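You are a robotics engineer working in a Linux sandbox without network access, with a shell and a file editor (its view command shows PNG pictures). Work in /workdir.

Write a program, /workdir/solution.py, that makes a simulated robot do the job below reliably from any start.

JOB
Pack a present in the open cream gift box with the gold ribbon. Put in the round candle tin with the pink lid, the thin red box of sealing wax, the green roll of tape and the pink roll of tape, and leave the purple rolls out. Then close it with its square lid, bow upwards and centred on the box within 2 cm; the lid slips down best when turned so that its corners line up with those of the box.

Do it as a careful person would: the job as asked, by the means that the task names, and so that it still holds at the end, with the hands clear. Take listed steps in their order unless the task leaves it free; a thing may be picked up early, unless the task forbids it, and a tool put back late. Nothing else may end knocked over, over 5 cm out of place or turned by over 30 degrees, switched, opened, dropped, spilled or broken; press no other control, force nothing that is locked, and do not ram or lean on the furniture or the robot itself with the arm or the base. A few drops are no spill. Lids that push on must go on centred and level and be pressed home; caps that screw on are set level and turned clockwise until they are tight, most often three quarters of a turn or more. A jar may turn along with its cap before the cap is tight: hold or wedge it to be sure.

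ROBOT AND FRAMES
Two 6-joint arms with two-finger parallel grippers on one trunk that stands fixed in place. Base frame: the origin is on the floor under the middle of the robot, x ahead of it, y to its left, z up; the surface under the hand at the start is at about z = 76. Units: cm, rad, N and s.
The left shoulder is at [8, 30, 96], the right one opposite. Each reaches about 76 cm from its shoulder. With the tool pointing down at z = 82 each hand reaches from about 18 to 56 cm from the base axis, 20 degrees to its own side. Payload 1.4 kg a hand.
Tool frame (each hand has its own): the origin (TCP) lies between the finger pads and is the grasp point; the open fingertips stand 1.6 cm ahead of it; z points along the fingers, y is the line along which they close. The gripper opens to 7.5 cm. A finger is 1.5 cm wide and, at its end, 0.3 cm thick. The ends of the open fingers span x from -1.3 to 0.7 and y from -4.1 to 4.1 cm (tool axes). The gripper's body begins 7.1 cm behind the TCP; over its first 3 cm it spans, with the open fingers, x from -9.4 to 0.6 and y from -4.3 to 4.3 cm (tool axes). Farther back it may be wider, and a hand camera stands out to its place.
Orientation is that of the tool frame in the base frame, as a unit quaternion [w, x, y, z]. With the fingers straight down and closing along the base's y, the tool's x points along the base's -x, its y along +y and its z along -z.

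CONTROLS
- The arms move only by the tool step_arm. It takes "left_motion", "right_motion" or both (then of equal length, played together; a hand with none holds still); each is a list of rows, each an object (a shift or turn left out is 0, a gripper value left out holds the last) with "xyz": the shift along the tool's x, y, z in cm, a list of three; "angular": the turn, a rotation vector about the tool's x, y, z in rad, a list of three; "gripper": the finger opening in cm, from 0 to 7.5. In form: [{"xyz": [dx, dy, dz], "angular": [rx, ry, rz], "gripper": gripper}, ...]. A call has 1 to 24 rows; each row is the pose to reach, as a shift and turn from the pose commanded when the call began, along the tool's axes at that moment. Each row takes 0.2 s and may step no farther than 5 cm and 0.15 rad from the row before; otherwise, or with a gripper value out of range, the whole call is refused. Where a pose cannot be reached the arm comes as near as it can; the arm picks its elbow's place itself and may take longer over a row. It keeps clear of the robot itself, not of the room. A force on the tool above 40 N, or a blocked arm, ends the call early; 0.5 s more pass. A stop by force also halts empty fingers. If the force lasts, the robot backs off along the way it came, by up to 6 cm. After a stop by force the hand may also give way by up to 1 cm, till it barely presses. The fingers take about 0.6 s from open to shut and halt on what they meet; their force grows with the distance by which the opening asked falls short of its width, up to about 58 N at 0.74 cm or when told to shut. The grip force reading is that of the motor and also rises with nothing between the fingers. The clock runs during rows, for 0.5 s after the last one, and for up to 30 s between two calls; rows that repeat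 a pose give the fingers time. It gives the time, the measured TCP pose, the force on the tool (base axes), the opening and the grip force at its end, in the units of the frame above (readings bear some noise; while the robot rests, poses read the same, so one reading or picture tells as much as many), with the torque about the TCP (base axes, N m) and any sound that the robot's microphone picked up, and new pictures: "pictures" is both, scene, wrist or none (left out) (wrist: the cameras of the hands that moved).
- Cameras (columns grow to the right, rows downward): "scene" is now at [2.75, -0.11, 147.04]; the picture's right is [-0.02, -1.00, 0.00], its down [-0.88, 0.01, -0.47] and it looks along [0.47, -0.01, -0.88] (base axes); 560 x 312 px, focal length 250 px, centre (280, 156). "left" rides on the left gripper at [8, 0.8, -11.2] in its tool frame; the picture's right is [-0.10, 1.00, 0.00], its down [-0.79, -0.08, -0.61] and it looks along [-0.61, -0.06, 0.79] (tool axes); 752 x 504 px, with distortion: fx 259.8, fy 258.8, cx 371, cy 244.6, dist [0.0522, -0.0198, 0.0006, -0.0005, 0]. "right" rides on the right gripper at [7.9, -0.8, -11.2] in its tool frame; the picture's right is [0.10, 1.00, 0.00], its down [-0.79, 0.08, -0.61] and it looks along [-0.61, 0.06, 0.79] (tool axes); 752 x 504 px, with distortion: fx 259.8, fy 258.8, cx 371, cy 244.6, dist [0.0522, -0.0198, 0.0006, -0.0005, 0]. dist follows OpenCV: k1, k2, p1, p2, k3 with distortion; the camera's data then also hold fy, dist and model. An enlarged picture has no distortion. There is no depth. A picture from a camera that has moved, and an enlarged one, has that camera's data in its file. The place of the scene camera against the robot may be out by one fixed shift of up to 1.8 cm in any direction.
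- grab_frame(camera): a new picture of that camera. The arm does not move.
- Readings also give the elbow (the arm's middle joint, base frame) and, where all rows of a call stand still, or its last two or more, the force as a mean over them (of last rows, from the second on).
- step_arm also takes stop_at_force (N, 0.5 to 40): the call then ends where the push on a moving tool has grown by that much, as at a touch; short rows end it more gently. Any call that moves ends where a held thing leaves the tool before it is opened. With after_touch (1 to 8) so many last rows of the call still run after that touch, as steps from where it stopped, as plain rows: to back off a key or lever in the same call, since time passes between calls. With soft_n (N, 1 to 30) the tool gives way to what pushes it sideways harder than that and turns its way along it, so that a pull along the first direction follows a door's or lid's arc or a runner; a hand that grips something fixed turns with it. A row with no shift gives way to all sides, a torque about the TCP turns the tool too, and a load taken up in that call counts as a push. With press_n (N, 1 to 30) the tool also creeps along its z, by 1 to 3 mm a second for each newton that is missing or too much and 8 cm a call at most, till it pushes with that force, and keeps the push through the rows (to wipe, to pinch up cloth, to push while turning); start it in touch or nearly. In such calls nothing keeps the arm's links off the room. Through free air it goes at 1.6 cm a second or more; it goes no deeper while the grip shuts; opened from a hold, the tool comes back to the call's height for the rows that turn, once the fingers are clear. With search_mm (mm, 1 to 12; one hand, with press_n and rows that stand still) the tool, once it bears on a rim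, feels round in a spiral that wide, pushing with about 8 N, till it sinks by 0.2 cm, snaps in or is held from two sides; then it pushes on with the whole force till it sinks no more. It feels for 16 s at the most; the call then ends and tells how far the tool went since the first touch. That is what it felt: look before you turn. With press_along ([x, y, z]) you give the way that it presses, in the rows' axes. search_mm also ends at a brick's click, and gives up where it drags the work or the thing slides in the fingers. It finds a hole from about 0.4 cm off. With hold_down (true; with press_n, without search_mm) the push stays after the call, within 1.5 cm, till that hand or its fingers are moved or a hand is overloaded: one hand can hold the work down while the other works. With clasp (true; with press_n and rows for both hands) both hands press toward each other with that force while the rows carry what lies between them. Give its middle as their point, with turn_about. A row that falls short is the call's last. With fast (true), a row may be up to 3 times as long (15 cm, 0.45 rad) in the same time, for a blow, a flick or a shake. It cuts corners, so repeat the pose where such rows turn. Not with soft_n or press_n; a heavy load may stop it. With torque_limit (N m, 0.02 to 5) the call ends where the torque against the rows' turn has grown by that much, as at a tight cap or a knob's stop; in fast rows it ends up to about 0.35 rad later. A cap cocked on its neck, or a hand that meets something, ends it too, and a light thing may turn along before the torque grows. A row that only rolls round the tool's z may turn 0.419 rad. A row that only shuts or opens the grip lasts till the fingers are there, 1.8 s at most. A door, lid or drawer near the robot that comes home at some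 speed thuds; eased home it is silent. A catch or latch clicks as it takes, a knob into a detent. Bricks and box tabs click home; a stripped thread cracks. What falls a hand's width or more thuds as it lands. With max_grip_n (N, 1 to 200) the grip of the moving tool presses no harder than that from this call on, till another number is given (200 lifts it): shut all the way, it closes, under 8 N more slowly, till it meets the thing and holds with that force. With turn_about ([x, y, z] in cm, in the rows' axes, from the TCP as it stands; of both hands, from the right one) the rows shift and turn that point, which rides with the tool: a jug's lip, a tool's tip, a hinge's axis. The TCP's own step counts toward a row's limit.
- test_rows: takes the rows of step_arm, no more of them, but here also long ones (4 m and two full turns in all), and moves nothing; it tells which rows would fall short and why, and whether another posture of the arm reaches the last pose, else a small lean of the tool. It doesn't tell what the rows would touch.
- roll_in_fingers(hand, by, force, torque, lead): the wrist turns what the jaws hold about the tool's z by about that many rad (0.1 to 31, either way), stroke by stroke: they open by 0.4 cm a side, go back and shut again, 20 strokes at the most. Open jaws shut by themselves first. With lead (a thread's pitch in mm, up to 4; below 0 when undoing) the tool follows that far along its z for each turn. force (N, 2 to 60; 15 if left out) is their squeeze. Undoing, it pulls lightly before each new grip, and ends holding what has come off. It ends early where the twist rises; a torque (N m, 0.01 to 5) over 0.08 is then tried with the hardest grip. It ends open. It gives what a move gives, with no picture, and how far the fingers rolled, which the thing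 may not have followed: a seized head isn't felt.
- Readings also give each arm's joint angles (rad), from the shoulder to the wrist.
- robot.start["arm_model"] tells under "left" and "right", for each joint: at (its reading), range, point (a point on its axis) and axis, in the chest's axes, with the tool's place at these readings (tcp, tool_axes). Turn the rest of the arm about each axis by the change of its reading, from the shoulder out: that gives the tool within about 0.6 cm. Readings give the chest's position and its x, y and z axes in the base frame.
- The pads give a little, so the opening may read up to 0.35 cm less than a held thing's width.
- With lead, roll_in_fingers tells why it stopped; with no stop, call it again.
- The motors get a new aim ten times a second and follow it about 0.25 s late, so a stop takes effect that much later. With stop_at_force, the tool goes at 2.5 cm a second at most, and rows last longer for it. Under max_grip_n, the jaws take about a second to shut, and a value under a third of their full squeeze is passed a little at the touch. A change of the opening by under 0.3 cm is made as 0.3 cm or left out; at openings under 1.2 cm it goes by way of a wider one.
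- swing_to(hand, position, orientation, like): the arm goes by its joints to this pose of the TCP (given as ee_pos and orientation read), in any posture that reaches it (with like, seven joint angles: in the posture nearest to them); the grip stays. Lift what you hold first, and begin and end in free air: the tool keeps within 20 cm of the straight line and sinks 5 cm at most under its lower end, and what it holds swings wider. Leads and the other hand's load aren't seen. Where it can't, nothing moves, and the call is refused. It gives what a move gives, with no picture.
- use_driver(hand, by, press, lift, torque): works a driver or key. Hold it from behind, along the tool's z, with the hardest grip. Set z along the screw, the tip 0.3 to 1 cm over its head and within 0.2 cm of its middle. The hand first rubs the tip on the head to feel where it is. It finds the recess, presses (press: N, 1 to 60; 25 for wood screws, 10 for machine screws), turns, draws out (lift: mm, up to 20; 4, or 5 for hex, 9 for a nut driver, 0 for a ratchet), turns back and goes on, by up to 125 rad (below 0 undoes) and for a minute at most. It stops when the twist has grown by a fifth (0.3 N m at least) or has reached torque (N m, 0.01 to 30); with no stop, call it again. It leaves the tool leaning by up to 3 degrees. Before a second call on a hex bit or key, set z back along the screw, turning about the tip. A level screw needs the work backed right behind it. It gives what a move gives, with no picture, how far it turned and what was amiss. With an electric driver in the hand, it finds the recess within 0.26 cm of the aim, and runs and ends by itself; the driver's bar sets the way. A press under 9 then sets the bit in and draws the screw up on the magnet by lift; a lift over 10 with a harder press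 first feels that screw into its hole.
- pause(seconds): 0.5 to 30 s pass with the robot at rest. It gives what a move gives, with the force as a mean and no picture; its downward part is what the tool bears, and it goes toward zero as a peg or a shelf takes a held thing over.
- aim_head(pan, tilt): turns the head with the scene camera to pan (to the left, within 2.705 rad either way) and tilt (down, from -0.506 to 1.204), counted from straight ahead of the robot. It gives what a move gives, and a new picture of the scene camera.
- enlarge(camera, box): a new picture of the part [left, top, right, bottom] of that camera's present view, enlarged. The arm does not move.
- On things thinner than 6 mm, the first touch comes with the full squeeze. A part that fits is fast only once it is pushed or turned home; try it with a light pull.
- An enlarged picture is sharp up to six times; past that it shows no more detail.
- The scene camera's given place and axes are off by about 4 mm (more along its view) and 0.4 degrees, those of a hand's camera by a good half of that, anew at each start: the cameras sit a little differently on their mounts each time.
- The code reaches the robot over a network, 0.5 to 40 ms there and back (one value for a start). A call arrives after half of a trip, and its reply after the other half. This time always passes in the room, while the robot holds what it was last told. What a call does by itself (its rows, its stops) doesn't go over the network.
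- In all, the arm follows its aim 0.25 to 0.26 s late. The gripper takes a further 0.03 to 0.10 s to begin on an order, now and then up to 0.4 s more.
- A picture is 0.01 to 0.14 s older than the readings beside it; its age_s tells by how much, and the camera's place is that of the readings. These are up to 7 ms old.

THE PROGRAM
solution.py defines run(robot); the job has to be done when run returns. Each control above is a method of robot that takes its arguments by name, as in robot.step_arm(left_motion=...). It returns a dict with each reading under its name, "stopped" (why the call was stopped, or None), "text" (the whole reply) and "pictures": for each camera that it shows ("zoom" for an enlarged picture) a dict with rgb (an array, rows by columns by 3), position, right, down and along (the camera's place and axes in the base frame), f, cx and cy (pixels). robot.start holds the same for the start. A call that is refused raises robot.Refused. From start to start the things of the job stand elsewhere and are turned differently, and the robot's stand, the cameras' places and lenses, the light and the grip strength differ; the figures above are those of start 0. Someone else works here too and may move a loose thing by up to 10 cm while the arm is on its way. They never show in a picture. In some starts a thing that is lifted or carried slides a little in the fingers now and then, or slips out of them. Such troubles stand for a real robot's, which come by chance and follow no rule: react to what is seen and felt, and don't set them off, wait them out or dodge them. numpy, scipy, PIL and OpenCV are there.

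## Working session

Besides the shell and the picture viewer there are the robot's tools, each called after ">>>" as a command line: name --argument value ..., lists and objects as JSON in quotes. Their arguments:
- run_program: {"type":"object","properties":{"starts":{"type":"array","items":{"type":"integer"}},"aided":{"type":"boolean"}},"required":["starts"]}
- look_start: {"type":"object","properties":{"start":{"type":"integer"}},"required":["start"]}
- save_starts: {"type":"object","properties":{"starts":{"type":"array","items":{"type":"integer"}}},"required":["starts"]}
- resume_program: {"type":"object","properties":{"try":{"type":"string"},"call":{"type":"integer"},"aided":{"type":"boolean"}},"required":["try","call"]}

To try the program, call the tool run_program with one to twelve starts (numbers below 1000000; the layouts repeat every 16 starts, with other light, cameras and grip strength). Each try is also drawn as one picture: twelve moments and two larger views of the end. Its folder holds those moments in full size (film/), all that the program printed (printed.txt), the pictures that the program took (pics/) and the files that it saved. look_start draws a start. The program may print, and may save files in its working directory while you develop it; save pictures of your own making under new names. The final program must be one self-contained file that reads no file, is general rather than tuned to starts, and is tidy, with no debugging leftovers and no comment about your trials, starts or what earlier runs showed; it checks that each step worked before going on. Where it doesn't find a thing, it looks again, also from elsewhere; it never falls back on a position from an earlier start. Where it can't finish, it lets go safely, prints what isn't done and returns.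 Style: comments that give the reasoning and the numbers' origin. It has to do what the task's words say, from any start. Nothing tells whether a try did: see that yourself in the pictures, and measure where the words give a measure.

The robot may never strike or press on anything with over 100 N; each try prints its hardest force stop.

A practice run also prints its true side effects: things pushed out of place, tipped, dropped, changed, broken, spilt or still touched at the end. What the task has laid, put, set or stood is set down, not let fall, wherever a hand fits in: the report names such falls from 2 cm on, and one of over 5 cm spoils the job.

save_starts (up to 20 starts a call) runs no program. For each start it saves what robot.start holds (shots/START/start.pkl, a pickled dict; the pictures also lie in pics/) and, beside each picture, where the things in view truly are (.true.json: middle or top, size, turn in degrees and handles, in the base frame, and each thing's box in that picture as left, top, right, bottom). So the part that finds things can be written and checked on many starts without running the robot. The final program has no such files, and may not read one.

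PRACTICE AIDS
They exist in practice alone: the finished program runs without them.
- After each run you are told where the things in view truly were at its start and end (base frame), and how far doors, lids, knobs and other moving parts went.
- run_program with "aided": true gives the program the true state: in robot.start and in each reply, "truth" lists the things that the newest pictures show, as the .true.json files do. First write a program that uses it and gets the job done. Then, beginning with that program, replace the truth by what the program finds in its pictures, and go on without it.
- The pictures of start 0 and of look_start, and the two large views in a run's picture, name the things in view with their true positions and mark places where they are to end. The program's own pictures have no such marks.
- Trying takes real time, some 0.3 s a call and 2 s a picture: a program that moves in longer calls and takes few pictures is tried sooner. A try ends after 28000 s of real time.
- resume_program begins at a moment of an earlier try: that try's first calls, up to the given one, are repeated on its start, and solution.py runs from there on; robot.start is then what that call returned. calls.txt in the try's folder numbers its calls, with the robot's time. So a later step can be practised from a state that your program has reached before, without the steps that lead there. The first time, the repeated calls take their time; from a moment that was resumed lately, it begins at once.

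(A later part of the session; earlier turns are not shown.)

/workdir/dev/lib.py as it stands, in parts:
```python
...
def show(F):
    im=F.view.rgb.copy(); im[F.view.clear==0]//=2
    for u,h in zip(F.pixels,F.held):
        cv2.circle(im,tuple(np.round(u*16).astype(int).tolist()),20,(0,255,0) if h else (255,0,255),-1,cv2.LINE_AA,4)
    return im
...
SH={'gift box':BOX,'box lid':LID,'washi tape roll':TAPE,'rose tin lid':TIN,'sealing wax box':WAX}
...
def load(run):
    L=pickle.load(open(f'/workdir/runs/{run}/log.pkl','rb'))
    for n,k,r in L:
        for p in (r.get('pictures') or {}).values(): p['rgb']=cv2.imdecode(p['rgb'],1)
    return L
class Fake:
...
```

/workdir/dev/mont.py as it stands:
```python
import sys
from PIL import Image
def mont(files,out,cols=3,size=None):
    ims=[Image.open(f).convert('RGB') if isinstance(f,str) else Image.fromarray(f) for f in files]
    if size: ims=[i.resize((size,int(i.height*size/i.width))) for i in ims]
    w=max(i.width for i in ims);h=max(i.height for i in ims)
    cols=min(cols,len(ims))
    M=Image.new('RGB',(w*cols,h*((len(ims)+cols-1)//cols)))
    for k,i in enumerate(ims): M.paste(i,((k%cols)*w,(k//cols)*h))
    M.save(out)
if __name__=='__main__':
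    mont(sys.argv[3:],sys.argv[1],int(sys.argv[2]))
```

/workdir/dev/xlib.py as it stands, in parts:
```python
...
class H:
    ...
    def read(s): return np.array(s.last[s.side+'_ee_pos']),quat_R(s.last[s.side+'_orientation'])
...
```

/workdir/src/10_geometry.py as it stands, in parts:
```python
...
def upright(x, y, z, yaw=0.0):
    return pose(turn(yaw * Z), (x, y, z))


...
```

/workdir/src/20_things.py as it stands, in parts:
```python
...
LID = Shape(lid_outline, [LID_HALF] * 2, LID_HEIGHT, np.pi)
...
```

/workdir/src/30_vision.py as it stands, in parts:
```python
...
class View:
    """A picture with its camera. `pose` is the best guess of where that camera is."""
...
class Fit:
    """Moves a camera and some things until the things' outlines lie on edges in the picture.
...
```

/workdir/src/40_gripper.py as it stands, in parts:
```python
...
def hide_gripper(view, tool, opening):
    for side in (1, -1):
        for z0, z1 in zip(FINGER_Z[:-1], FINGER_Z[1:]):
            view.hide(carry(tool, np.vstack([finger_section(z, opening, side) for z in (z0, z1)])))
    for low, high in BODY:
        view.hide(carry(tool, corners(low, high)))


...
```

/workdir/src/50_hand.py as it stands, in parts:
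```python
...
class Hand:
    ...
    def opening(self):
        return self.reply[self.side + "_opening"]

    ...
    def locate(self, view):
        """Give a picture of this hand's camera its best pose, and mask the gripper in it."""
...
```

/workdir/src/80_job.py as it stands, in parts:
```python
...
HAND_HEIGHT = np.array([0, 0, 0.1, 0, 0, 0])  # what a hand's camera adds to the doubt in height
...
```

```bash
cd /workdir && cat src/30_vision.py src/40_gripper.py dev/spy.py dev/build.sh dev/s.sh dev/n.sh
```

```text
# ---------------------------------------------------------------------------
# Seeing: search a picture for a shape's outline, then fit the outline closely.
# ---------------------------------------------------------------------------

# An edge counts for less where it is darker on the side that should be brighter, as happens
# before the window's glare on the desk, or in the box.
REVERSED = 0.5


class View:
    """A picture with its camera. `pose` is the best guess of where that camera is."""

    def __init__(self, picture):
        self.picture, self.rgb = picture, picture["rgb"]
        axes = np.c_[picture["right"], picture["down"], picture["along"]]
        self.given = pose(Rotation.from_matrix(axes).as_matrix(), picture["position"])
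        self.pose, self.pivot = self.given, self.given[:3, 3]
        self.focal = np.array([picture["f"], picture.get("fy", picture["f"])])
        self.centre = np.array([picture["cx"], picture["cy"]]) - 0.5  # in array indices
        self.lens = picture.get("dist")
        self.tone = cv2.GaussianBlur(self.rgb.astype(np.float32).mean(2) / 255, (0, 0), 0.7)
        self.clear = np.ones(self.tone.shape, np.uint8)  # 0 where the robot hides the view
        # How far a thing found on the desk may be from where the search put it.
        self.on_desk = np.array([1.0, 1.0, 0.15, 0.004, 0.004, 0.2])

    def project(self, points, camera=None):
        local = carry(inv(self.pose if camera is None else camera), points)
        depth = np.maximum(local[..., 2], 0.3)
        x, y = local[..., 0] / depth, local[..., 1] / depth
        if self.lens is not None:
            k1, k2, p1, p2, k3 = self.lens
            r2 = np.minimum(x * x + y * y, 3.2)  # the polynomial folds back outside the picture
            k = 1 + k1 * r2 + k2 * r2 ** 2 + k3 * r2 ** 3
            x, y = (x * k + 2 * p1 * x * y + p2 * (r2 + 2 * x * x),
                    y * k + p1 * (r2 + 2 * y * y) + 2 * p2 * x * y)
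        pixels = np.stack([x, y], -1) * self.focal + self.centre
        pixels[local[..., 2] < 0.3] = -1e4
        return np.clip(pixels, -1e4, 1e4)

    @staticmethod
    def sample(image, pixels, border=cv2.BORDER_REPLICATE):
        grid = pixels.astype(np.float32)
        values = cv2.remap(image, grid if grid.ndim == 3 else grid[None], None,
                           cv2.INTER_LINEAR, borderMode=border)
        return values if grid.ndim == 3 else values[0]

    def shows(self, pixels):
        return self.sample(self.clear, pixels, cv2.BORDER_CONSTANT) > 0

    def hide(self, points):
        """Mask the convex solid with these corners, and 3 pixels round it."""
        points = np.vstack([points, (points[:, None] + points[None]).reshape(-1, 3) / 2])
        pixels = self.project(points)
        pixels = pixels[np.abs(pixels).max(1) < 9e3]
        if len(pixels) > 2:
            hull = cv2.convexHull(np.round(pixels).astype(np.int32))
            cv2.fillConvexPoly(self.clear, hull, 0)
            cv2.polylines(self.clear, [hull], True, 0, 7)

    def through(self, corners):
        """A copy that shows only what is seen through an opening with these corners."""
        view, window = copy.copy(self), np.zeros_like(self.clear)
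        cv2.fillConvexPoly(window, cv2.convexHull(np.round(self.project(corners)).astype(np.int32)), 1)
        view.clear = self.clear * window
        return view

    def colour(self, points):
        """The median colour at those of the points that are in view and not burnt out, or None."""
        pixels = self.project(points)
        colours = self.sample(self.rgb, pixels)[self.shows(pixels)]
        usable = colours[colours[:, 1] < 248]
        return np.median(usable, 0) if len(usable) > max(2, len(colours) / 4) else None


def outline_of(shape, T, eye):
    rows = shape.outline(carry(inv(T), eye))
    return carry(T, rows[:, :3]), rows[:, 3:6] @ T[:3, :3].T, rows[:, 6:] @ T[:3, :3].T


def across(project, points, tangents, brighter):
    """Where edge samples fall under a projection, and the unit normals to their brighter side."""
    at = project(points)
    along = project(points + 0.05 * tangents) - at
    normals = np.c_[-along[:, 1], along[:, 0]]
    normals /= np.linalg.norm(normals, axis=1)[:, None] + 1e-9
    flip = ((project(points + 0.05 * brighter) - at) * normals).sum(1) < 0
    return at, np.where(flip[:, None], -normals, normals)


def search(view, shape, low, high, floor, count=5):
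    """The likeliest upright poses of a shape that stands at height `floor` between two corners.

    The picture is warped onto the plane of the shape's top, where its outline keeps its size.
    Lower edges still shift with the viewing angle, so the outline is made anew for each tile.
    """
    cell = 0.3 if shape.half.min() > 5 else 0.15
    tile, ways, height, eye = round(4.5 / cell) * 2, 16, floor + shape.height, view.pose[:3, 3]
    if eye[2] < height + 1:
        return []
    border = int((np.hypot(*shape.half) + 10) / cell) if shape is BOX or shape is LID else int(6 / cell)
    tiles = np.ceil((np.asarray(high) - low) / cell / tile).astype(int)
    origin = (np.asarray(low) + high) / 2 - (tiles * tile / 2 + border) * cell
    gx, gy = np.meshgrid(*(origin[k] + cell * np.arange(tiles[k] * tile + 2 * border) for k in (0, 1)))
    pixels = view.project(np.dstack([gx, gy, np.full_like(gx, height)]))
    visible = cv2.erode(view.shows(pixels).astype(np.uint8), None).astype(np.float32)
    tone = cv2.GaussianBlur(np.log(view.sample(view.tone, pixels) + 0.1), (0, 0), 0.6)
    dx, dy = (cv2.Sobel(tone, cv2.CV_32F, *order) / 4 for order in ((1, 0), (0, 1)))
    response = []
    for angle in np.arange(ways) * 2 * np.pi / ways:
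        c, s = np.float32(np.cos(angle)), np.float32(np.sin(angle))
        rise = dx * c + dy * s
        step = np.tanh(np.maximum(np.abs(rise) - np.abs(dx * s - dy * c), 0) / 0.2)
        response.append(cv2.blur(cv2.dilate(step * np.where(rise > 0, visible, REVERSED * visible), None), (3, 3)))
    windows = np.lib.stride_tricks.sliding_window_view(np.array(response + [visible]), (tile, tile), (1, 2))

    def on_plane(points):
        drop = np.maximum(eye[2] - points[:, 2:], 0.5)
        return (eye[:2] + (points[:, :2] - eye[:2]) * (eye[2] - height) / drop - origin) / cell

    # Between two tried turns the shape's far end moves by about three cells.
    turns = max(1, round(shape.period * shape.half.max() / cell / 3))
    found = []
    for i, j in np.ndindex(*tiles):
        corner = border + tile * np.array([i, j])
        middle = origin + (corner + tile // 2) * cell
        if not windows[-1, corner[1], corner[0]].any():
            continue
        for yaw in np.arange(turns) * shape.period / turns:
            at, normals = across(on_plane, *outline_of(shape, upright(*middle, floor, yaw), eye))
            at = np.round(at).astype(int) - tile // 2
            u, v = np.clip(at, 0, np.array(windows.shape[2:0:-1]) - 1).T
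            way = np.round(np.arctan2(normals[:, 1], normals[:, 0]) / (2 * np.pi) * ways).astype(int) % ways
            score = windows[way, v, u].sum(0) / np.maximum(windows[-1, v, u].sum(0), 0.6 * len(u))
            row, column = np.unravel_index(score.argmax(), score.shape)
            found.append((score[row, column], *(origin + (corner + (column, row)) * cell), yaw))
    best = []
    for score, x, y, yaw in sorted(found, reverse=True):
        if score < 0.25 or len(best) == count:
            break
        if all(np.hypot(x - T[0, 3], y - T[1, 3]) > 2
               or shape.period and abs(wrap(yaw - yaw_of(T), shape.period)) > 0.3 for T in best):
            best.append(upright(x, y, floor, yaw))
    return best


class Fit:
    """Moves a camera and some things until the things' outlines lie on edges in the picture.

    `things` lists (shape, pose, spread); a spread is how far (3 shifts, 3 turns) the pose may
    be off. The camera's `doubt` is the covariance of such a step about the view's pivot, and
    `camera` a pose to start from. `reach` is how far, in cm, edges are looked for at first.
    """

    def __init__(self, view, things, doubt=None, camera=None, reach=0.5):
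        self.view, self.things, self.pivot = view, things, view.pivot
        self.prior = np.diag(1 / np.concatenate([np.full(6, 1e-5)] + [t[2] for t in things]) ** 2)
        if doubt is not None:
            self.prior[:6, :6] = np.linalg.inv(doubt)
        self.step = np.zeros(len(self.prior))
        if camera is not None:
            self.step[:6] = difference(camera @ inv(view.pose) @ pose(position=self.pivot),
                                       pose(position=self.pivot))
        self.update()
        scale = view.focal[0] / np.linalg.norm(things[0][1][:3, 3] - view.pose[:3, 3])  # pixels per cm
        reach, self.tolerance = reach * scale, np.clip(0.1 * scale, 1.5, 2.5)
        for pixels in [reach * 0.6 ** k for k in range(8) if reach * 0.6 ** k > 3.5] + [3, 3]:
            self.improve(pixels)

    def update(self):
        self.camera = nudge(self.step[:6], self.pivot) @ self.view.pose
        self.poses = [nudge(step, T[:3, 3]) @ T
                      for (_, T, _), step in zip(self.things, self.step[6:].reshape(-1, 6))]

    def improve(self, reach):
        view = self.view
        outlines = [outline_of(t[0], T, self.camera[:3, 3]) for t, T in zip(self.things, self.poses)]
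        owner = np.concatenate([np.full(len(o[0]), k) for k, o in enumerate(outlines)])
        points, tangents, brighter = map(np.vstack, zip(*outlines))
        at, normals = across(lambda p: view.project(p, self.camera), points, tangents, brighter)
        shown = view.shows(at)
        # Candidate edges: peaks of the step in brightness along each normal, to a fraction of a pixel.
        offsets = np.arange(-reach, reach + 0.01, 0.5)
        line = at[:, None] + offsets[:, None] * normals[:, None]
        ahead, behind = (view.sample(view.tone, line + s * normals[:, None]) for s in (1, -1))
        rise = (ahead - behind) * view.shows(line) * shown[:, None]
        rise = np.maximum(rise, -REVERSED * rise)
        before, here, after = rise[:, :-2], rise[:, 1:-1], rise[:, 2:]
        contrast = here / ((ahead + behind)[:, 1:-1] / 2 + 0.1)
        strength = np.tanh(contrast / 0.3) * ((here > before) & (here >= after) & (contrast > 0.04))
        peak = offsets[1:-1] + 0.25 * np.clip(
            (before - after) / np.minimum(before - 2 * here + after, -1e-6), -1, 1)
        # How each sample moves along its normal with each unknown.
        slope = np.stack([((view.project(points + 0.02 * axis, self.camera) - at) * normals).sum(1) / 0.02
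                          for axis in np.eye(3)], 1) * shown[:, None]
        J = np.zeros((len(at), len(self.step)))
        J[:, :6] = -np.c_[slope, np.cross(points - self.pivot - self.step[:3], slope)]
        for k, T in enumerate(self.poses):
            own = owner == k
            J[own, 6 + 6 * k:12 + 6 * k] = np.c_[slope[own], np.cross(points[own] - T[:3, 3], slope[own])]
        # Reweighted least squares, the tolerance shrinking so that stray edges drop out.
        change, rows = np.zeros(len(self.step)), np.arange(len(at))
        for width in np.maximum(np.repeat([0.6, 0.45, 0.33, 0.25, 0.2], 2) * reach, 1.0):
            miss = peak - (J @ change)[:, None]
            liking = strength * np.exp(-0.5 * (miss / width) ** 2)
            pick = liking.argmax(1)
            weight = liking[rows, pick] / (2 * width) ** 2  # neighbours err alike: count each as a quarter
            information = J.T @ (J * weight[:, None]) + self.prior
            change = np.linalg.solve(information, J.T @ (weight * peak[rows, pick]) - self.prior @ self.step)
        self.step = self.step + change
        self.update()
        self.covariance = np.linalg.inv(information)
        held = (np.abs(miss[rows, pick]) < self.tolerance) & (strength[rows, pick] > 0.2)
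        self.pixels, self.held = at[shown], held[shown]
        # For each thing: the share of its outline in view, and the share of that which lies on edges.
        self.shown = np.array([shown[owner == k].mean() for k in range(len(self.things))])
        self.support = np.array([held[owner == k].mean() for k in range(len(self.things))])
        self.support /= np.maximum(self.shown, 1e-6)


# ---------------------------------------------------------------------------
# The gripper's shape in tool axes, measured in side views of it.
# ---------------------------------------------------------------------------

OPEN = 7.5
# A finger is a wedge both ways: at each z, how far back (-x) it reaches and how thick it is.
FINGER_Z = np.array([1.6, 1.0, 0.0, -1.0, -2.0, -3.0, -4.0, -4.8, -5.4, -7.0])
FINGER_BACK = np.array([-0.5, -1.1, -1.95, -2.8, -3.7, -4.6, -5.8, -7.2, -9.4, -9.4])
FINGER_THICK = np.array([0.25, 0.3, 0.5, 0.7, 1.05, 1.47, 1.9, 2.25, 2.4, 2.4])
FINGER_FRONT = 0.65
# Blocks as (lowest corner, highest corner): the rail, the motor and the wrist behind it.
BODY = [((-9.4, -4.3, -9.0), (0.65, 4.3, -6.3)), ((-7.3, -2.9, -20.0), (-1.5, 2.9, -9.0))]
# The camera on its rod, as balls (x, y, z, radius) that cover it on either hand.
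CAMERA = np.array([(x, 0, -11.5, 0.7) for x in np.arange(-1.5, 6.1, 0.75)]
                  + [(7.6, y, -11.7, 1.6) for y in (-0.8, 0.8)])


def corners(low, high):
    return np.array(np.meshgrid(*zip(low, high)), float).reshape(3, -1).T


def finger_section(z, opening, side):
    back, thick = (np.interp(-z, -FINGER_Z, table) for table in (FINGER_BACK, FINGER_THICK))
    return np.array([(x, side * (opening / 2 + y), z) for x in (FINGER_FRONT, back) for y in (0, thick)])


def skin(low, high, spacing):
    """Points on the faces of a block."""
    steps = [np.linspace(a, b, 2 + int((b - a) / spacing)) for a, b in zip(low, high)]
    grid = np.array(np.meshgrid(*steps)).reshape(3, -1).T
    return grid[(np.isclose(grid, low) | np.isclose(grid, high)).any(1)]


def gripper_cloud(opening):
    """Points on the fingers, the rail and the motor, for checks of clearance."""
    points = [skin(*BODY[0], 2.5), [(-4.4, 0, -18) + p for p in circle(2.9, 0, 1, 8)[:, :3]],
              [(-4.4, 0, -12) + p for p in circle(2.9, 0, 1, 8)[:, :3]]]
    for side in (1, -1):
        for z in np.r_[np.linspace(1.6, -5.4, 11), -7]:
            section = finger_section(z, opening, side)
            points += [section, np.linspace(section[1], section[3], 2 + int(-section[3, 0] / 2.2))[1:-1]]
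    return np.vstack(points)


def hide_gripper(view, tool, opening):
    for side in (1, -1):
        for z0, z1 in zip(FINGER_Z[:-1], FINGER_Z[1:]):
            view.hide(carry(tool, np.vstack([finger_section(z, opening, side) for z in (z0, z1)])))
    for low, high in BODY:
        view.hide(carry(tool, corners(low, high)))


def finger_silhouette():
    """Points and tangents along the open fingers as the hand's camera sees them.

    The visible back edge is the chamfer's, a little ahead of FINGER_BACK.
    """
    levels = [1.6, 1, 0, -1, -2, -3, -4]
    back = [(x, 3.75, z) for x, z in zip([-0.41, -0.96, -1.83, -2.46, -3.09, -3.72], levels)]
    outer = [(0.6, 3.75 + y, z) for y, z in zip([0.17, 0.29, 0.5, 0.67, 1.05, 1.47, 1.89], levels)]
    rows = [edge(np.array(a), np.array(b), Z, 0.2, 0.1)
            for line in (back, outer) for a, b in zip(line, line[1:])]
    rows = np.vstack(rows + [edge(np.array([0.6, 3.8, 1.4]), np.array([0.6, 3.95, 1.4]), Z, 0.03, 0)])
    rows = np.vstack([rows, rows * np.tile([1, -1, 1], 3)])
    return rows[:, :3], rows[:, 3:6]


def camera_seat(views, mount):
    """How far the camera sits from its nominal mount, from the open fingers in several pictures.

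    The fingers stand still in the picture while the background changes, so their edges add up.
    """
    points, tangents = finger_silhouette()
    offsets = np.arange(-16, 16.01, 0.25)
    colours = [cv2.GaussianBlur(view.rgb.astype(np.float32), (0, 0), 0.8) for view in views]
    seat = np.zeros(3)
    for span in (0.7, 0.14):
        def project(p):
            return views[0].project(p, shifted(mount, seat))
        at, normals = across(project, points, tangents, tangents)
        line = at[:, None] + offsets[:, None] * normals[:, None]
        contrast = sum(np.log1p(np.linalg.norm(View.sample(image, line + normals[:, None])
                                               - View.sample(image, line - normals[:, None]), axis=2) / 8)
                       for image in colours)
        slope = np.stack([((project(points + 0.02 * a) - at) * normals).sum(1) / 0.02 for a in np.eye(3)])
        trials = np.stack(np.meshgrid(*[np.linspace(-span, span, 17)] * 3), -1).reshape(-1, 3)
        index = np.clip(np.round((16 - trials @ slope) * 4).astype(int), 0, len(offsets) - 1)
        seat = seat + trials[contrast[np.arange(len(at)), index].mean(1).argmax()]
    return seat


import pickle as _pickle
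class _Spy:
    def __init__(s, robot):
        s._r = robot; s.start = robot.start; s.Refused = robot.Refused; s.log = [('start', {}, s._slim(robot.start))]
    @staticmethod
    def _slim(r):
        r = dict(r)
        if r.get('pictures'):
            r['pictures'] = {k: {**v, 'rgb': cv2.imencode('.jpg', v['rgb'], [cv2.IMWRITE_JPEG_QUALITY, 98, cv2.IMWRITE_JPEG_SAMPLING_FACTOR, cv2.IMWRITE_JPEG_SAMPLING_FACTOR_444])[1]} for k, v in r['pictures'].items()}
        return r
    def __getattr__(s, name):
        def call(**kw):
            r = getattr(s._r, name)(**kw); s.log.append((name, kw, s._slim(r))); return r
        return call
_SPY = []
def note(*a, **data):
    if a: _SPY[1].write('[%d] ' % (len([e for e in _SPY[0].log if e[0] != 'note']) - 1) + ' '.join(np.array2string(np.asarray(x), precision=2, suppress_small=True, max_line_width=200) if isinstance(x, (np.ndarray, float, list)) else str(x) for x in a) + '\n'); _SPY[1].flush()
    if data: _SPY[0].log.append(('note', data, {}))
_run = run
def run(robot):
    _SPY[:] = [_Spy(robot), open('notes.txt', 'w')]
    try:
        _run(_SPY[0])
    finally:
        _pickle.dump(_SPY[0].log, open('log.pkl', 'wb'))
#!/bin/bash
# build.sh [experiment files]: dev build with logging
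cd /workdir; cat src/*.py "$@" dev/spy.py > solution.py; python3 -m py_compile solution.py
#!/bin/bash
# s.sh NNN : short notes of all tries of a run
for d in /workdir/runs/$1*; do echo "== $(basename $d)"; /workdir/dev/n.sh $(basename $d) "${2:-SETBACK|STOPPED|BLOCKED|MISSING|NOT SEEN|lid on box|PACK|CLOSE}" | cut -c1-${3:-130}; tail -3 $d/printed.txt | grep -v 'Looking again'; done
#!/bin/bash
# n.sh run [pattern]: notes without the ~ lines
grep -v '~' /workdir/runs/$1/notes.txt | grep -E "${2:-.}" | sed -E 's/ +/ /g; s/\[ /[/g; s/ \]/]/g' | cut -c1-170
```

```bash
cd /workdir && ls runs | tail -14; grep -n 'lid' runs/020_start11/notes.txt | head -60 | cut -c1-170; cat dev/pp.py; cat dev/lib.py
```

```text
019_start6
019_start7
020_start10
020_start11
020_start12
020_start13
020_start14
020_start15
020_start17
020_start19
020_start20
020_start21
020_start24
020_start25
9:[6]     ~sight lid [ 37.69 -19.71  77.11] 92.18 0.03 [1.] [1.] gold
10:[6]     ~sight lid [ 37.7  -19.73  77.08] 2.1 0.03 [0.8] [1.] gold
11:[6]     ~sight lid [ 71.76 -19.68  76.55] 0.07 0.03 [0.62] [0.8] None
12:[6]     ~sight lid [ 72.18 -22.29  74.83] 172.3 0.06 [0.61] [0.93] None
13:[6]     ~sight lid [53.1   5.57 76.76] 89.68 0.06 [0.34] [1.] gold
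14:[7]     ~sight lid [ 37.7  -19.71  77.09] 92.12 0.09 [1.] [1.] gold
15:[7]     ~sight lid [ 37.7  -19.71  77.09] 2.12 0.1 [0.79] [1.] gold
16:[7]     ~close lid [ 38.  -19.9] [1.] True (array([1.]), True)
80:[11]     ~sight lid [ 37.72 -19.71  76.04] 92.13 0.02 [1.] [1.] gold
81:[11]     ~sight lid [ 37.71 -19.72  76.04] 2.12 0.02 [0.79] [1.] gold
94:[11] survey lid [ 37.72 -19.71] 92.13 [1.]
428:[164]     ~sight lid [ 37.67 -20.28  76.52] 1.91 0.06 [0.65] [0.79] gold
429:[164]     ~sight lid [ 37.67 -20.18  76.53] 91.89 0.12 [0.62] [0.79] gold
430:[164]     ~sight lid [ 37.65 -19.68  76.52] 91.81 0.06 [0.46] [0.78] gold
431:[164]     ~sight lid [ 37.67 -20.17  76.53] 91.87 0.12 [0.62] [0.79] gold
432:[164]   spot lid [ 37.67 -20.28  76.52] [-0.04 -0.57  0.52] 11.47 [0.65] [0.79]
433:[164] SETBACK the lid has been moved
446:[170]     ~sight lid [ 37.71 -19.72  76.03] 92.18 0.01 [1.] [1.] gold
447:[170]     ~sight lid [ 37.71 -19.73  76.03] 2.15 0.01 [0.81] [1.] gold
448:[170]     ~sight lid [53.    4.49 75.99] 81.82 0.01 [0.52] [1.] gold
449:[170]     ~sight lid [52.32  5.14 76.  ] 0.2 0.01 [0.47] [1.] None
450:[170]     ~sight lid [ 71.57 -21.64  76.  ] 170.88 0.01 [0.6] [0.86] None
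451:[170]     ~sight lid [ 37.51 -20.3   76.49] -178.02 0.07 [0.65] [1.] gold
452:[170]     ~sight lid [ 37.51 -19.61  76.46] -177.86 0.06 [0.83] [1.] gold
453:[171]     ~sight lid [ 37.72 -19.72  76.03] 92.13 0.02 [1.] [1.] gold
454:[171]     ~sight lid [ 37.72 -19.72  76.03] 2.12 0.02 [0.79] [1.] gold
455:[171]     ~sight lid [ 37.57 -20.44  76.4 ] -177.94 0.12 [0.56] [1.] gold
456:[171]     ~sight lid [ 37.59 -19.65  76.3 ] -177.92 0.1 [0.79] [1.] gold
457:[171]     ~close lid [ 37.7 -19.6] [1.] True (array([1.]), True)
459:[171] survey lid [ 37.72 -19.72] 92.13 [1.]
466:[175]     ~sight lid [ 37.65 -20.33  76.52] 1.95 0.07 [0.65] [0.8] gold
467:[175]     ~sight lid [ 37.64 -20.22  76.53] 91.92 0.12 [0.62] [0.8] gold
468:[175]     ~sight lid [ 37.62 -19.39  76.52] 91.84 0.07 [0.43] [0.79] gold
469:[175]     ~sight lid [ 37.64 -20.21  76.53] 91.92 0.12 [0.62] [0.8] gold
470:[175]   spot lid [ 37.65 -20.33  76.52] [-0.06 -0.62  0.52] 11.53 [0.65] [0.8]
471:[175] SETBACK the lid has been moved
484:[181]     ~sight lid [ 37.72 -19.72  76.03] 92.19 0.01 [1.] [1.] gold
485:[181]     ~sight lid [ 37.71 -19.73  76.03] 2.15 0.01 [0.81] [1.] gold
486:[181]     ~sight lid [53.    4.49 75.99] 81.81 0.01 [0.51] [1.] gold
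487:[181]     ~sight lid [53.   4.5 76. ] 171.9 0.01 [0.54] [1.] None
488:[181]     ~sight lid [58.36  4.87 76.05] 171.64 0.01 [0.68] [1.] None
489:[181]     ~sight lid [ 37.51 -20.29  76.49] -178.01 0.07 [0.64] [1.] gold
490:[181]     ~sight lid [ 37.51 -19.61  76.46] -177.86 0.06 [0.83] [1.] gold
491:[182]     ~sight lid [ 37.72 -19.72  76.04] 92.13 0.02 [1.] [1.] gold
492:[182]     ~sight lid [ 37.72 -19.72  76.03] 2.12 0.02 [0.8] [1.] gold
493:[182]     ~sight lid [ 37.57 -20.44  76.4 ] -177.95 0.12 [0.56] [1.] gold
494:[182]     ~sight lid [ 37.59 -19.65  76.3 ] -177.92 0.11 [0.8] [1.] gold
495:[182]     ~close lid [ 37.7 -19.6] [1.] True (array([1.]), True)
497:[182] survey lid [ 37.72 -19.72] 92.13 [1.]
504:[186]     ~sight lid [ 37.71 -20.27  76.55] 1.88 0.07 [0.67] [0.8] gold
505:[186]     ~sight lid [ 37.71 -20.18  76.56] 91.9 0.13 [0.66] [0.8] gold
506:[186]     ~sight lid [ 37.69 -19.63  76.56] 91.84 0.07 [0.46] [0.79] gold
507:[186]     ~sight lid [ 37.71 -20.17  76.56] 91.9 0.13 [0.65] [0.8] gold
508:[186]   spot lid [ 37.71 -20.27  76.55] [-0.   -0.56  0.55] 11.46 [0.67] [0.8]
509:[186] SETBACK the lid has been moved
522:[192]     ~sight lid [ 37.71 -19.72  76.03] 92.18 0.01 [1.] [1.] gold
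523:[192]     ~sight lid [ 37.71 -19.73  76.03] 2.15 0.01 [0.82] [1.] gold
524:[192]     ~sight lid [53.    4.49 75.99] 81.82 0.01 [0.5] [1.] gold
525:[192]     ~sight lid [53.   4.5 76. ] 171.9 0.01 [0.52] [1.] None
526:[192]     ~sight lid [58.36  4.87 76.05] 171.61 0.01 [0.66] [1.] None
"""pp.py run:call ... -> /tmp/a.png, pictures of several runs"""
exec(open('/workdir/dev/lib.py').read())
ims=[];C={}
for a in sys.argv[1:]:
    run,i=a.split(':'); run=glob.glob('/workdir/runs/'+run.replace('_','*_start'))[0].split('/')[-1]
    if run not in C: C[run]=[e for e in pickle.load(open(f'/workdir/runs/{run}/log.pkl','rb')) if e[0]!='note']
    for j in map(int,i.split(',')):
      for p in C[run][j][2]['pictures'].values():
        im=cv2.imdecode(p['rgb'],1)[...,::-1].copy(); im=cv2.resize(im,(520,int(520*im.shape[0]/im.shape[1]))); im=np.pad(im,((0,349-im.shape[0]),(0,0),(0,0)))
        cv2.putText(im,run[-7:]+':'+str(j),(5,25),0,.7,(0,255,255),2); ims.append(im)
c=min(3,len(ims))
while len(ims)%c: ims.append(ims[0]*0)
cv2.imwrite('/tmp/a.png',np.vstack([np.hstack(ims[i:i+c]) for i in range(0,len(ims),c)]))
import glob,pickle,sys,json
import numpy as np
np.set_printoptions(precision=2,suppress=True,linewidth=170)
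sys.path.insert(0,'/workdir/dev')
from mont import mont
for f in sorted(glob.glob('/workdir/src/*.py')): exec(compile(open(f).read(),f,'exec'))
def show(F):
    im=F.view.rgb.copy(); im[F.view.clear==0]//=2
    for u,h in zip(F.pixels,F.held):
        cv2.circle(im,tuple(np.round(u*16).astype(int).tolist()),20,(0,255,0) if h else (255,0,255),-1,cv2.LINE_AA,4)
    return im
def start_of(s): return pickle.load(open(f'/workdir/shots/{s}/start.pkl','rb'))
def truth_of(s):
    th={}
    for c in ('scene','left','right'):
        for t in json.load(open(f'/workdir/shots/{s}/pics/000_{c}.true.json'))['things']: th[(t['name'],tuple(t.get('centre',[0])))]=t
    return list(th.values())
SH={'gift box':BOX,'box lid':LID,'washi tape roll':TAPE,'rose tin lid':TIN,'sealing wax box':WAX}
def true_things(tr):
    return [(SH[t['name']],upright(*t['centre'][:2],76,np.radians(t['yaw']+90))) for t in tr if t['name'] in SH]
def note(*a,**k): pass
def load(run):
    L=pickle.load(open(f'/workdir/runs/{run}/log.pkl','rb'))
    for n,k,r in L:
        for p in (r.get('pictures') or {}).values(): p['rgb']=cv2.imdecode(p['rgb'],1)
    return L
class Fake:
    def __init__(s,start): s.start=start
```

```bash
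cd /workdir && dev/n.sh 020_start24 | head -30; dev/n.sh 020_start13 'STOP|SETBACK|BLOCK|cal|release' | head -50; cat dev/steps.py
```

```text
[11] rise [75.73 76.04]
[11] survey gift box [39.49 -11.74] 52.61 [0.98]
[11] survey lid [34.37 -34.49] 155.3 [1.]
[11] survey candle tin [50.52 11.59] 0.01 [0.92]
[11] survey sealing wax [42.6 15.13] 99.35 [0.93]
[11] survey green tape [25.08 11.87] -0. [0.83]
[11] survey pink tape [26.23 -13.94] -0. [0.94]
[13] cal [-0.19 -0.71 0.41] [1.3 -2.72 0.23] 2.62 [0.94 1. 0.82 0.8 0.83 0.86] [0.82 0.41 0.23 0.57 1. 0.96]
[15] cal [-0.14 -0.21 -0.14] [-0.25 -0.02 -0.] 1.24 [0.99 1. 1. 0.86 0. 0.85] [0.7 0.12 1. 1. 0. 1.]
[17] cal [0.21 0.05 0.02] [0.45 -0.22 0.04] 1.91 [0.96 1. 0. 0. 0. 0.] [1. 0.51 0. 0. 0. 0.]
[18] STOPPED None ["right hand out of reach, approached as far as the arm can: row 9 (row 9: the arm would meet the robot's body; short by 1.1 cm and 0.122 rad)"]
[18] SETBACK the right hand fell short
[30] survey gift box [39.5 -11.75] 52.6 [0.98]
[30] survey lid [34.37 -34.49] 155.3 [1.]
[30] survey candle tin [50.52 11.58] 0.01 [0.92]
[30] survey sealing wax [42.59 15.12] 99.43 [0.97]
[30] survey green tape [25.08 11.87] -0. [0.83]
[30] survey pink tape [26.23 -13.94] -0. [0.94]
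[32] cal [0.02 -0.06 0.01] [-0.12 -0.02 -0.05] 0.53 [0.94 1. 1. 1. 0.81 0.79] [0.82 0.43 0.25 0.28 1. 1.]
[34] cal [-0.03 0.01 -0.05] [-0.06 0.02 0.01] 0.32 [1. 1. 1. 0.87 0. 0.81] [0.73 0.09 1. 1. 0. 1.]
[36] cal [0.03 -0.01 0.] [0.17 -0.04 0.01] 0.48 [0.96 0.99 0. 0. 0. 0.] [1. 0.5 0. 0. 0. 0.]
[37] STOPPED None ["right hand out of reach, approached as far as the arm can: row 9 (row 9: the arm would meet the robot's body; short by 0.8 cm and 0.105 rad)"]
[37] SETBACK the right hand fell short
[49] survey gift box [39.5 -11.75] 52.6 [0.98]
[49] survey lid [34.37 -34.49] 155.3 [1.]
[49] survey candle tin [50.52 11.58] 0.01 [0.92]
[49] survey sealing wax [42.6 15.12] 99.35 [0.94]
[49] survey green tape [25.08 11.87] -0. [0.83]
[49] survey pink tape [26.23 -13.94] -0. [0.94]
[51] cal [0.03 -0.04 -0.] [-0.1 -0.08 -0.06] 0.63 [0.97 1. 1. 0.96 0.79 0.81] [0.81 0.43 0.25 0.29 1. 1.]
[13] cal [-2.19 1.26 -0.04] [1.46 -0.91 -3.77] 5.7 [0.9 0. 0.38 0.99 0.79 0.] [0.94 0. 0.6 1. 1. 0.]
[15] cal [-0.12 0.42 0.04] [0.1 -0. 0.06] 0.76 [1. 0. 0.15 0.86 0.85 1.] [0.78 0. 1. 0.51 1. 0.33]
[17] cal [0.12 0.04 0.24] [-0.01 -0.29 -0.] 1.27 [1. 0.5 0. 0. 0. 0.] [1. 0.01 0. 0. 0. 0.]
[18] STOPPED None ["right hand out of reach, approached as far as the arm can: row 9 (row 9: the arm would meet the robot's body; short by 0.3 cm and 0.052 rad)"]
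[18] SETBACK the right hand fell short
[32] cal [-0.03 -0.05 -0.02] [-0.09 -0.1 -0.1] 0.58 [0.99 0. 0.5 1. 0.79 0.] [0.81 0. 0.58 1. 1. 0.]
[34] cal [-0.06 0.04 -0.02] [-0.05 -0.02 0.04] 0.36 [1. 0. 0.17 0.86 0.87 1.] [0.77 0. 1. 0.51 1. 0.42]
[37] cal [0. 0.01 0.04] [0.12 -0.09 0.01] 0.29 [0.99 0. 0. 0. 0. 0.] [1. 0. 0. 0. 0. 0.]
[38] STOPPED None ["right hand out of reach, approached as far as the arm can: row 9 (row 9: the arm would meet the robot's body; short by 0.4 cm and 0.052 rad)"]
[38] SETBACK the right hand fell short
[52] cal [-0. -0.05 -0.03] [-0.08 -0.04 -0.07] 0.54 [0.99 0. 0.46 0.99 0.83 0.] [0.82 0. 0.58 1. 1. 0.]
[54] cal [-0.03 0.02 -0.01] [0. -0.02 0.02] 0.12 [1. 0. 0.17 0.88 0.85 1.] [0.78 0. 1. 0.49 1. 0.37]
[56] cal [0.01 0.01 0.08] [0.33 -0.17 -0.02] 1.7 [1. 1. 0. 0. 0. 0.] [0.99 0.04 0. 0. 0. 0.]
[57] STOPPED None ["right hand out of reach, approached as far as the arm can: row 9 (row 9: the arm would meet the robot's body; short by 0.4 cm and 0.052 rad)"]
[57] SETBACK the right hand fell short
[71] cal [0.06 -0.09 -0.02] [-0.13 -0.1 -0.13] 1.98 [0.98 0. 0.43 1. 0.79 0.] [0.83 0. 0.62 1. 1. 0.]
[73] cal [-0.04 0.04 -0.01] [0.01 0.03 0.04] 0.3 [1. 0. 0.17 0.84 0.85 0.95] [0.74 0. 1. 0.51 1. 0.38]
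[75] cal [0.01 0.02 0.05] [0.17 -0.07 0.01] 0.73 [1. 1. 0. 0. 0. 0.] [1. 0.02 0. 0. 0. 0.]
[77] cal [0.03 -0.09 0.16] [0.1 -0.1 -0.03] 1.87 [1. 0.91 0. 0. 0. 0.] [0.99 0.48 0. 0. 0. 0.]
[79] cal [0.09 -0.16 0.04] [-0.14 -0.11 -0.13] 2.91 [0.91 0. 0.71 1. 0.93 0.] [0.9 0. 1. 1. 0.56 0.]
[82] cal [-2.14 -0.24 -0.13] [-1.94 -1.52 -1.14] 4.75 [0.99 0.8 1. 0. 1. 0.79] [0.89 1. 1. 0. 1. 1.]
[84] cal [0.15 0.51 -0.14] [-0.48 0.41 0.05] 4.83 [0.99 0.96 1. 1. 0.97 0.] [0.78 0.19 1. 1. 0.65 0.]
[86] cal [-0.13 -0.15 -0.05] [0.44 -0.2 -0.01] 2.24 [0.88 1. 1. 0. 1. 0.87] [0.79 0.16 0.6 0. 1. 1.]
[88] cal [0.01 0.08 0.08] [0.04 -0.08 0.11] 0.78 [0.99 0.86 0.93 0. 1. 0.7] [0.93 1. 0.88 0. 1. 0.9]
[90] cal [-0.05 -0.09 0.02] [-0.09 0.1 -0.1] 1.11 [0.99 0.7 1. 0. 1. 0.77] [0.9 0.29 0.67 0. 1. 1.]
[112] release [-2.48 -2.51 1.28] [-0.05 -0.01 -0.37] 6.58
[147] BLOCKED 0 [0.27 -0.26 0.61]
[147] release [1.67 -0.44 1.65] [0.27 -0.26 0.61] 1.36
[178] BLOCKED 0.3 [0.29 -0.04 0.42]
[178] SETBACK the green tape caught on the way in
[204] BLOCKED 0 [0.22 -0.13 0.5]
[204] release [-2.79 -2.59 3.06] [0.22 -0.13 0.5] 4.1
[237] release [-2.68 -2.43 3.85] [-0.07 0.01 -0.13] 4.18
"""steps.py RUN side a b: commanded and read motion per call"""
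exec(open('/workdir/dev/lib.py').read())
run,s,a,b=sys.argv[1],sys.argv[2],int(sys.argv[3]),int(sys.argv[4])
C=[e for e in pickle.load(open(f'/workdir/runs/{run}/log.pkl','rb')) if e[0]!='note']
ch=Chain(C[0][2],s)
def rd(r):
    w,x,y,z=r[s+'_orientation']; return pose(Rotation.from_quat([x,y,z,w]).as_matrix(),r[s+'_ee_pos'])
aim=rd(C[0][2]); last=aim
for j,(n,k,r) in enumerate(C[:b+1]):
    if n=='step_arm' and s+'_motion' in k:
        row=k[s+'_motion'][-1]; old=aim; aim=aim@pose(turn(row['angular']),row['xyz'])
        if r['stopped']: aim=rd(r)
        if j>=a: print(j,len(k[s+'_motion']),'cmd',(aim-old)[:3,3],'moved',(rd(r)-last)[:3,3],'lead mrad',np.round(1000*(ch.inverse(aim)[0]-ch.inverse(rd(r))[0])).astype(int),'F',r[s+'_contact_force'])
        last=rd(r)
    if n=='swing_to' and k['hand']==s: aim=pose(Rotation.from_quat(np.roll(k['orientation'],-1)).as_matrix(),k['position']); last=rd(r)
```

```bash
cd /workdir && python3 dev/pp.py 020_11:164,175 && cat dev/vt.py dev/ve.py; python3 dev/steps.py 020_start13 right 170 180;python3 dev/steps.py 020_start13 left 140 180
```

```text
"""vt.py: wrist picture test set -> /tmp/set.pkl"""
exec(open('/workdir/dev/lib.py').read())
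N={'rose tin lid':'candle tin','sealing wax box':'sealing wax','washi tape roll':'tape','box lid':'lid','gift box':'gift box'}
out=[]
for d in sys.argv[1:]:
  for d in sorted(glob.glob('runs/'+d+'*')):
    run=d[5:]; L=load(run); st=L[0][2]; H={s:Hand(Fake(st),s) for s in ('left','right')}
    sv={l.split()[2]:np.array(l.split('[')[2].split(']')[0].split(),float) for l in open(d+'/notes.txt').readlines()[::-1] if ' survey ' in l}
    tb=[t for t in st['truth'] if t['name']=='gift box'][0]; off=np.r_[sv['gift']-tb['centre'][:2],0]
    i=-1; cal=set(); R=[]
    for j,(n,k,r) in enumerate(L):
        if n=='note':
            if 'calib' in k: s,H[s].errors,H[s].seat=k['calib'][0],*k['calib'][1:]; cal.add(s)
            continue
        i+=1
        if n=='step_arm': last=r
        if n=='grab_frame' and k['camera'] in cal:
            h=H[k['camera']]; h.reply=last; v=h.locate(View(r['pictures'][h.side])); hide_gripper(v,v.tool,h.opening())
            nx=L[j+1][1] if j+1<len(L) and L[j+1][0]=='note' else {}
            held=None
            if 'hold' in nx:
                held=nx['hold'][0]; sh={'c':TIN,'s':WAX,'l':LID}.get(held[0],TAPE); v.hide(carry(v.tool@inv(nx['hold'][2]),sh.hull))
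            th=[]
            for t in r['truth']:
                if t['name'] in N:
                    sh=SH[t['name']]; z=t['centre'][2]-{TIN:1.4,WAX:2.3,TAPE:.75,LID:2.6,BOX:4.8}[sh]
                    if t.get('tilt',0)>3 or z>80 or held and held.endswith(N[t['name']][-3:]) and np.linalg.norm(v.tool[:3,3]-t['centre']-off)<5: continue
                    th.append((N[t['name']],upright(*(t['centre']+off)[:2],76 if z<76.15 else z,np.radians(t['yaw']+90*(sh is not LID)))))
            v.picture=None
            if not (run[:3]=='012' and i>170): out.append((run,i,v.__dict__,th,held))
pickle.dump(out,open('/tmp/set.pkl','wb')); print(len(out))
exec(open('/workdir/dev/lib.py').read())
S=pickle.load(open('/tmp/set.pkl','rb'))
SHN={'candle tin':TIN,'sealing wax':WAX,'tape':TAPE,'lid':LID,'gift box':BOX}
def views():
    for run,i,d,th,held in S:
        v=View.__new__(View); v.__dict__=d; yield run,i,v,th,held
def cases():
  for run,i,v,th,held in views():
    box=[T for n,T in th if n=='gift box']
    for n,T in th:
        sh=SHN[n]; ray=v.pose[:3,3]-T[:3,3]-sh.height*Z; dist=np.linalg.norm(ray); el=np.degrees(np.arcsin(ray[2]/dist))
        inbox=T[2,3]>76.1
        if v.shows(v.project(carry(T,sh.hull))).mean()<.55 or dist>32 or el<15 or (inbox and (el<65 or held)): continue
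        if box and sh is not BOX and not inbox and BOX.distance(carry(inv(box[0]),np.linspace(v.pose[:3,3],T[:3,3],30))).min()<sh.half[1]/2: continue
        yield run,i,v,n+('*' if inbox else ''),sh,T,el
if __name__=='__main__':
  rnd=np.random.default_rng(0)
  for REVERSED in (0,.35,.5,.7):
    R={}
    for run,i,v,n,sh,T,el in cases():
        f=Fit(v,[(sh,T,v.on_desk)]); R.setdefault(n,[]).append((f.support[0],np.linalg.norm((f.poses[0]-T)[:2,3]),*[Fit(v,[(sh,shifted(T,[3*np.cos(a),3*np.sin(a),0]),v.on_desk)]).support[0] for a in (1,4)]))
    print(REVERSED)
    for n,r in sorted(R.items()): r=np.array(r); print('  %-13s'%n,len(r),'sup',np.percentile(r[:,0],[0,10,50]),'err',np.percentile(r[:,1],[50,90,100]),'false',np.percentile(r[:,2:],[50,90,100]))
140 4 cmd [-0.13  0.13 -3.6 ] moved [-0.12  0.08 -3.06] lead mrad [  2   6  12 -19   6   1] F [3.1, -1.8, 2.1]
141 1 cmd [ 0.16 -0.07  1.02] moved [-0.06  0.15 -0.45] lead mrad [  2 -15  -5   1   6   3] F [6.0, -4.6, -0.7]
142 1 cmd [ 0.12 -0.22  0.75] moved [-0.05 -0.07  0.24] lead mrad [  2 -18 -17   8   4   4] F [-1.1, 0.7, -2.8]
143 1 cmd [ 0.2  -0.1   0.51] moved [ 0.24 -0.21  0.64] lead mrad [  0 -19 -11   3   2   3] F [4.4, -3.3, -3.1]
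144 3 cmd [-0.26  0.29 -3.35] moved [ 0.04 -0.07 -1.36] lead mrad [ -2  20 -11   3   1   1] F [1.7, -1.1, 2.3]
145 1 cmd [-0.02  0.18 -0.58] moved [-0.21  0.35 -1.1 ] lead mrad [ -1  14 -18   4   1   0] F [-4.0, 2.5, 0.0]
146 1 cmd [ 0.29 -0.37  1.32] moved [ 0.15 -0.22  0.22] lead mrad [  0 -11 -13   3   4   0] F [0.7, -0.2, -2.1]
147 1 cmd [-0.27  0.24 -1.73] moved [ 0.24 -0.23 -0.14] lead mrad [ 0 10  8 -6  8 -1] F [1.5, -0.5, 1.9]
148 3 cmd [0. 0. 0.] moved [-0.06 -0.01 -0.2 ] lead mrad [-1  6  7 -4  7  0] F [-0.1, -0.3, 1.3]
149 1 cmd [0.05 0.11 1.32] moved [-0.28  0.34 -0.03] lead mrad [ -2 -14  -7   9   4   1] F [5.3, -4.5, -1.1]
150 3 cmd [ 0.07 -0.15  2.62] moved [ 0.1  -0.11  2.57] lead mrad [ -2 -18  -1   1   2   0] F [8.4, -7.2, -0.9]
151 3 cmd [-0.06  0.03  2.8 ] moved [-0.01  0.2   2.66] lead mrad [ -1 -15 -12   8  -5  -1] F [-1.7, 1.5, -3.0]
152 4 cmd [ 0.01 -0.28  3.89] moved [ 0.1  -0.22  4.  ] lead mrad [  1  -9 -18  10  -5   0] F [-0.2, 0.5, -3.2]
153 17 cmd [-10.62  40.83   5.15] moved [-10.48  40.72   5.84] lead mrad [  2   2 -15  18  -3  -3] F [6.5, 2.5, 2.7]
157 20 cmd [ -4.8  -41.96 -12.3 ] moved [ -4.88 -42.25 -11.45] lead mrad [-2 15  2 -7  3  0] F [-1.4, 1.4, 2.4]
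159 7 cmd [-0.06  0.49 -4.86] moved [ 0.01  0.44 -4.82] lead mrad [-1 17 -1 -3  4 -3] F [-0.4, -1.0, 2.3]
161 4 cmd [-0.21 -0.07 -2.73] moved [-0.26 -0.02 -2.94] lead mrad [ 0 12  1 -7  5 -4] F [-2.2, 3.9, 1.9]
162 1 cmd [ 0.46 -0.29  0.96] moved [0.28 0.01 0.11] lead mrad [  1 -10  -1  -1   6   2] F [1.2, -1.9, -2.5]
163 1 cmd [-0.18 -0.11  0.14] moved [-0.12 -0.21  0.19] lead mrad [  0 -10  -4  10   6   4] F [3.8, -4.5, -4.3]
164 1 cmd [ 0.13  0.14 -0.03] moved [-0.01  0.22 -0.06] lead mrad [-1 -7 -8  8  5  1] F [1.8, -1.9, -2.0]
165 6 cmd [0. 0. 0.] moved [0.06 0.11 0.04] lead mrad [ 2 -6 -7  4  7  3] F [0.8, -2.2, 0.1]
167 4 cmd [-0.04  0.05  3.15] moved [-0.2   0.13  2.86] lead mrad [  0  -8 -18  14   7   1] F [0.0, 1.0, -3.2]
169 22 cmd [15.68  3.52  9.29] moved [16.07  3.28 10.42] lead mrad [ -2   9   2  -5 -11  -2] F [0.3, 0.1, 2.3]
171 3 cmd [-0.17 -4.47 -2.53] moved [-0.41 -4.45 -2.74] lead mrad [  0  15 -19   4   1  -3] F [-8.9, 4.8, -1.1]
172 1 cmd [0.21 0.25 0.15] moved [0.29 0.07 0.07] lead mrad [-2  6 -6  1  2  2] F [-5.0, 2.2, -0.7]
174 4 cmd [-0.27 -0.78 -3.56] moved [ 0.07 -0.58 -3.04] lead mrad [ 6  9  6 -9 10 11] F [3.6, -1.8, 1.3]
175 4 cmd [-0.27 -0.4  -2.82] moved [-0.5  -0.42 -2.91] lead mrad [  4  10   4 -16  10   9] F [3.5, -1.1, 0.4]
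176 1 cmd [ 0.62 -0.1   1.32] moved [ 0.32 -0.12  0.08] lead mrad [  1 -11  -2  -4   9   1] F [9.5, -5.2, -1.7]
177 1 cmd [0.07 0.09 0.37] moved [-0.06  0.16 -0.04] lead mrad [ -1 -16  -8   0   4  -5] F [1.2, -1.6, -1.3]
178 1 cmd [ 0.03 -0.12  0.38] moved [ 0.37 -0.12  0.76] lead mrad [ 1 -9 -8  8 -1 -3] F [11.9, -6.0, -1.8]
180 3 cmd [-0.    0.55  2.5 ] moved [-0.14  0.51  1.94] lead mrad [ -3 -15 -16  15  -9  -7] F [0.4, -1.9, -2.4]
```

View /tmp/a.png

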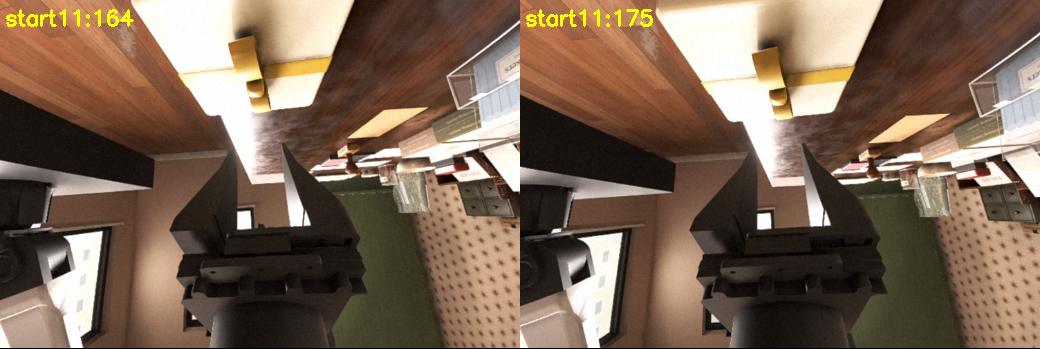

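```bash
cd /workdir && dev/n.sh 020_start11 'CLOSE|seat|survey (lid|gift)' | head -8; cat > dev/v1.py <<'E'
"""v1.py RUN call thing: fits of a thing in a wrist picture, from the last known pose"""
exec(open('/workdir/dev/lib.py').read())
def wrist(run,call):
    L=load(run); st=L[0][2]; H={s:Hand(Fake(st),s) for s in ('left','right')}; i=-1
    for n,k,r in L:
        if n=='note':
            if 'calib' in k: s=k['calib'][0]; H[s].errors,H[s].seat=k['calib'][1:]
            continue
        i+=1
        if n=='step_arm': last=r
        if i==call:
            h=H[k['camera']]; h.reply=last; v=h.locate(View(r['pictures'][h.side])); hide_gripper(v,v.tool,h.opening()); return h,v,r
if __name__=='__main__':
    h,v,r=wrist(sys.argv[1],int(sys.argv[2]))
    print([ (t['name'],t['centre'],t['yaw']) for t in r['truth'] if t['name'] in SH], v.tool)
    T=upright(37.72,-19.71,76,np.radians(92.13))
    ims=[]
    for lee in (0,HAND_HEIGHT):
        f=Fit(v,[(LID,T,v.on_desk+lee)],reach=1.2); print(f.poses[0][:3,3],f.support); ims.append(show(f))
    cv2.imwrite('/tmp/a.png',cv2.resize(np.hstack([i[:260,150:600] for i in ims]),None,fx=1.7,fy=1.7)[...,::-1])
E
python3 dev/v1.py 020_start11 164
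```

```text
[11] survey gift box [52.59 4.49] 82.95 [0.99]
[11] survey lid [37.72 -19.71] 92.13 [1.]
[21] seat [-0.16 0.07 -0.05] 5
[32] seat [0.04 -0.16 -0.25] 5
[160] CLOSE left 40. 0.03
[171] survey gift box [52.55 4.14] 81.77 [0.99]
[171] survey lid [37.72 -19.72] 92.13 [1.]
[171] CLOSE left 40. 0.03
[('gift box', [54.0, 3.3, 80.8], -98.0), ('sealing wax box', [54.1, 6.1, 78.7], -93.0), ('washi tape roll', [55.0, 1.1, 79.0], -121.0), ('washi tape roll', [55.0, 0.8, 80.5], 38.0), ('box lid', [39.3, -20.5, 78.6], 92.0), ('rose tin lid', [55.6, 0.9, 77.8], -145.0)] [[ -0.03   1.     0.03  37.52]
 [  0.76   0.04  -0.65 -18.73]
 [ -0.65   0.    -0.76  88.54]
 [  0.     0.     0.     1.  ]]
[ 37.67 -20.22  76.5 ] [0.64]
[ 37.67 -20.18  76.53] [0.62]
```

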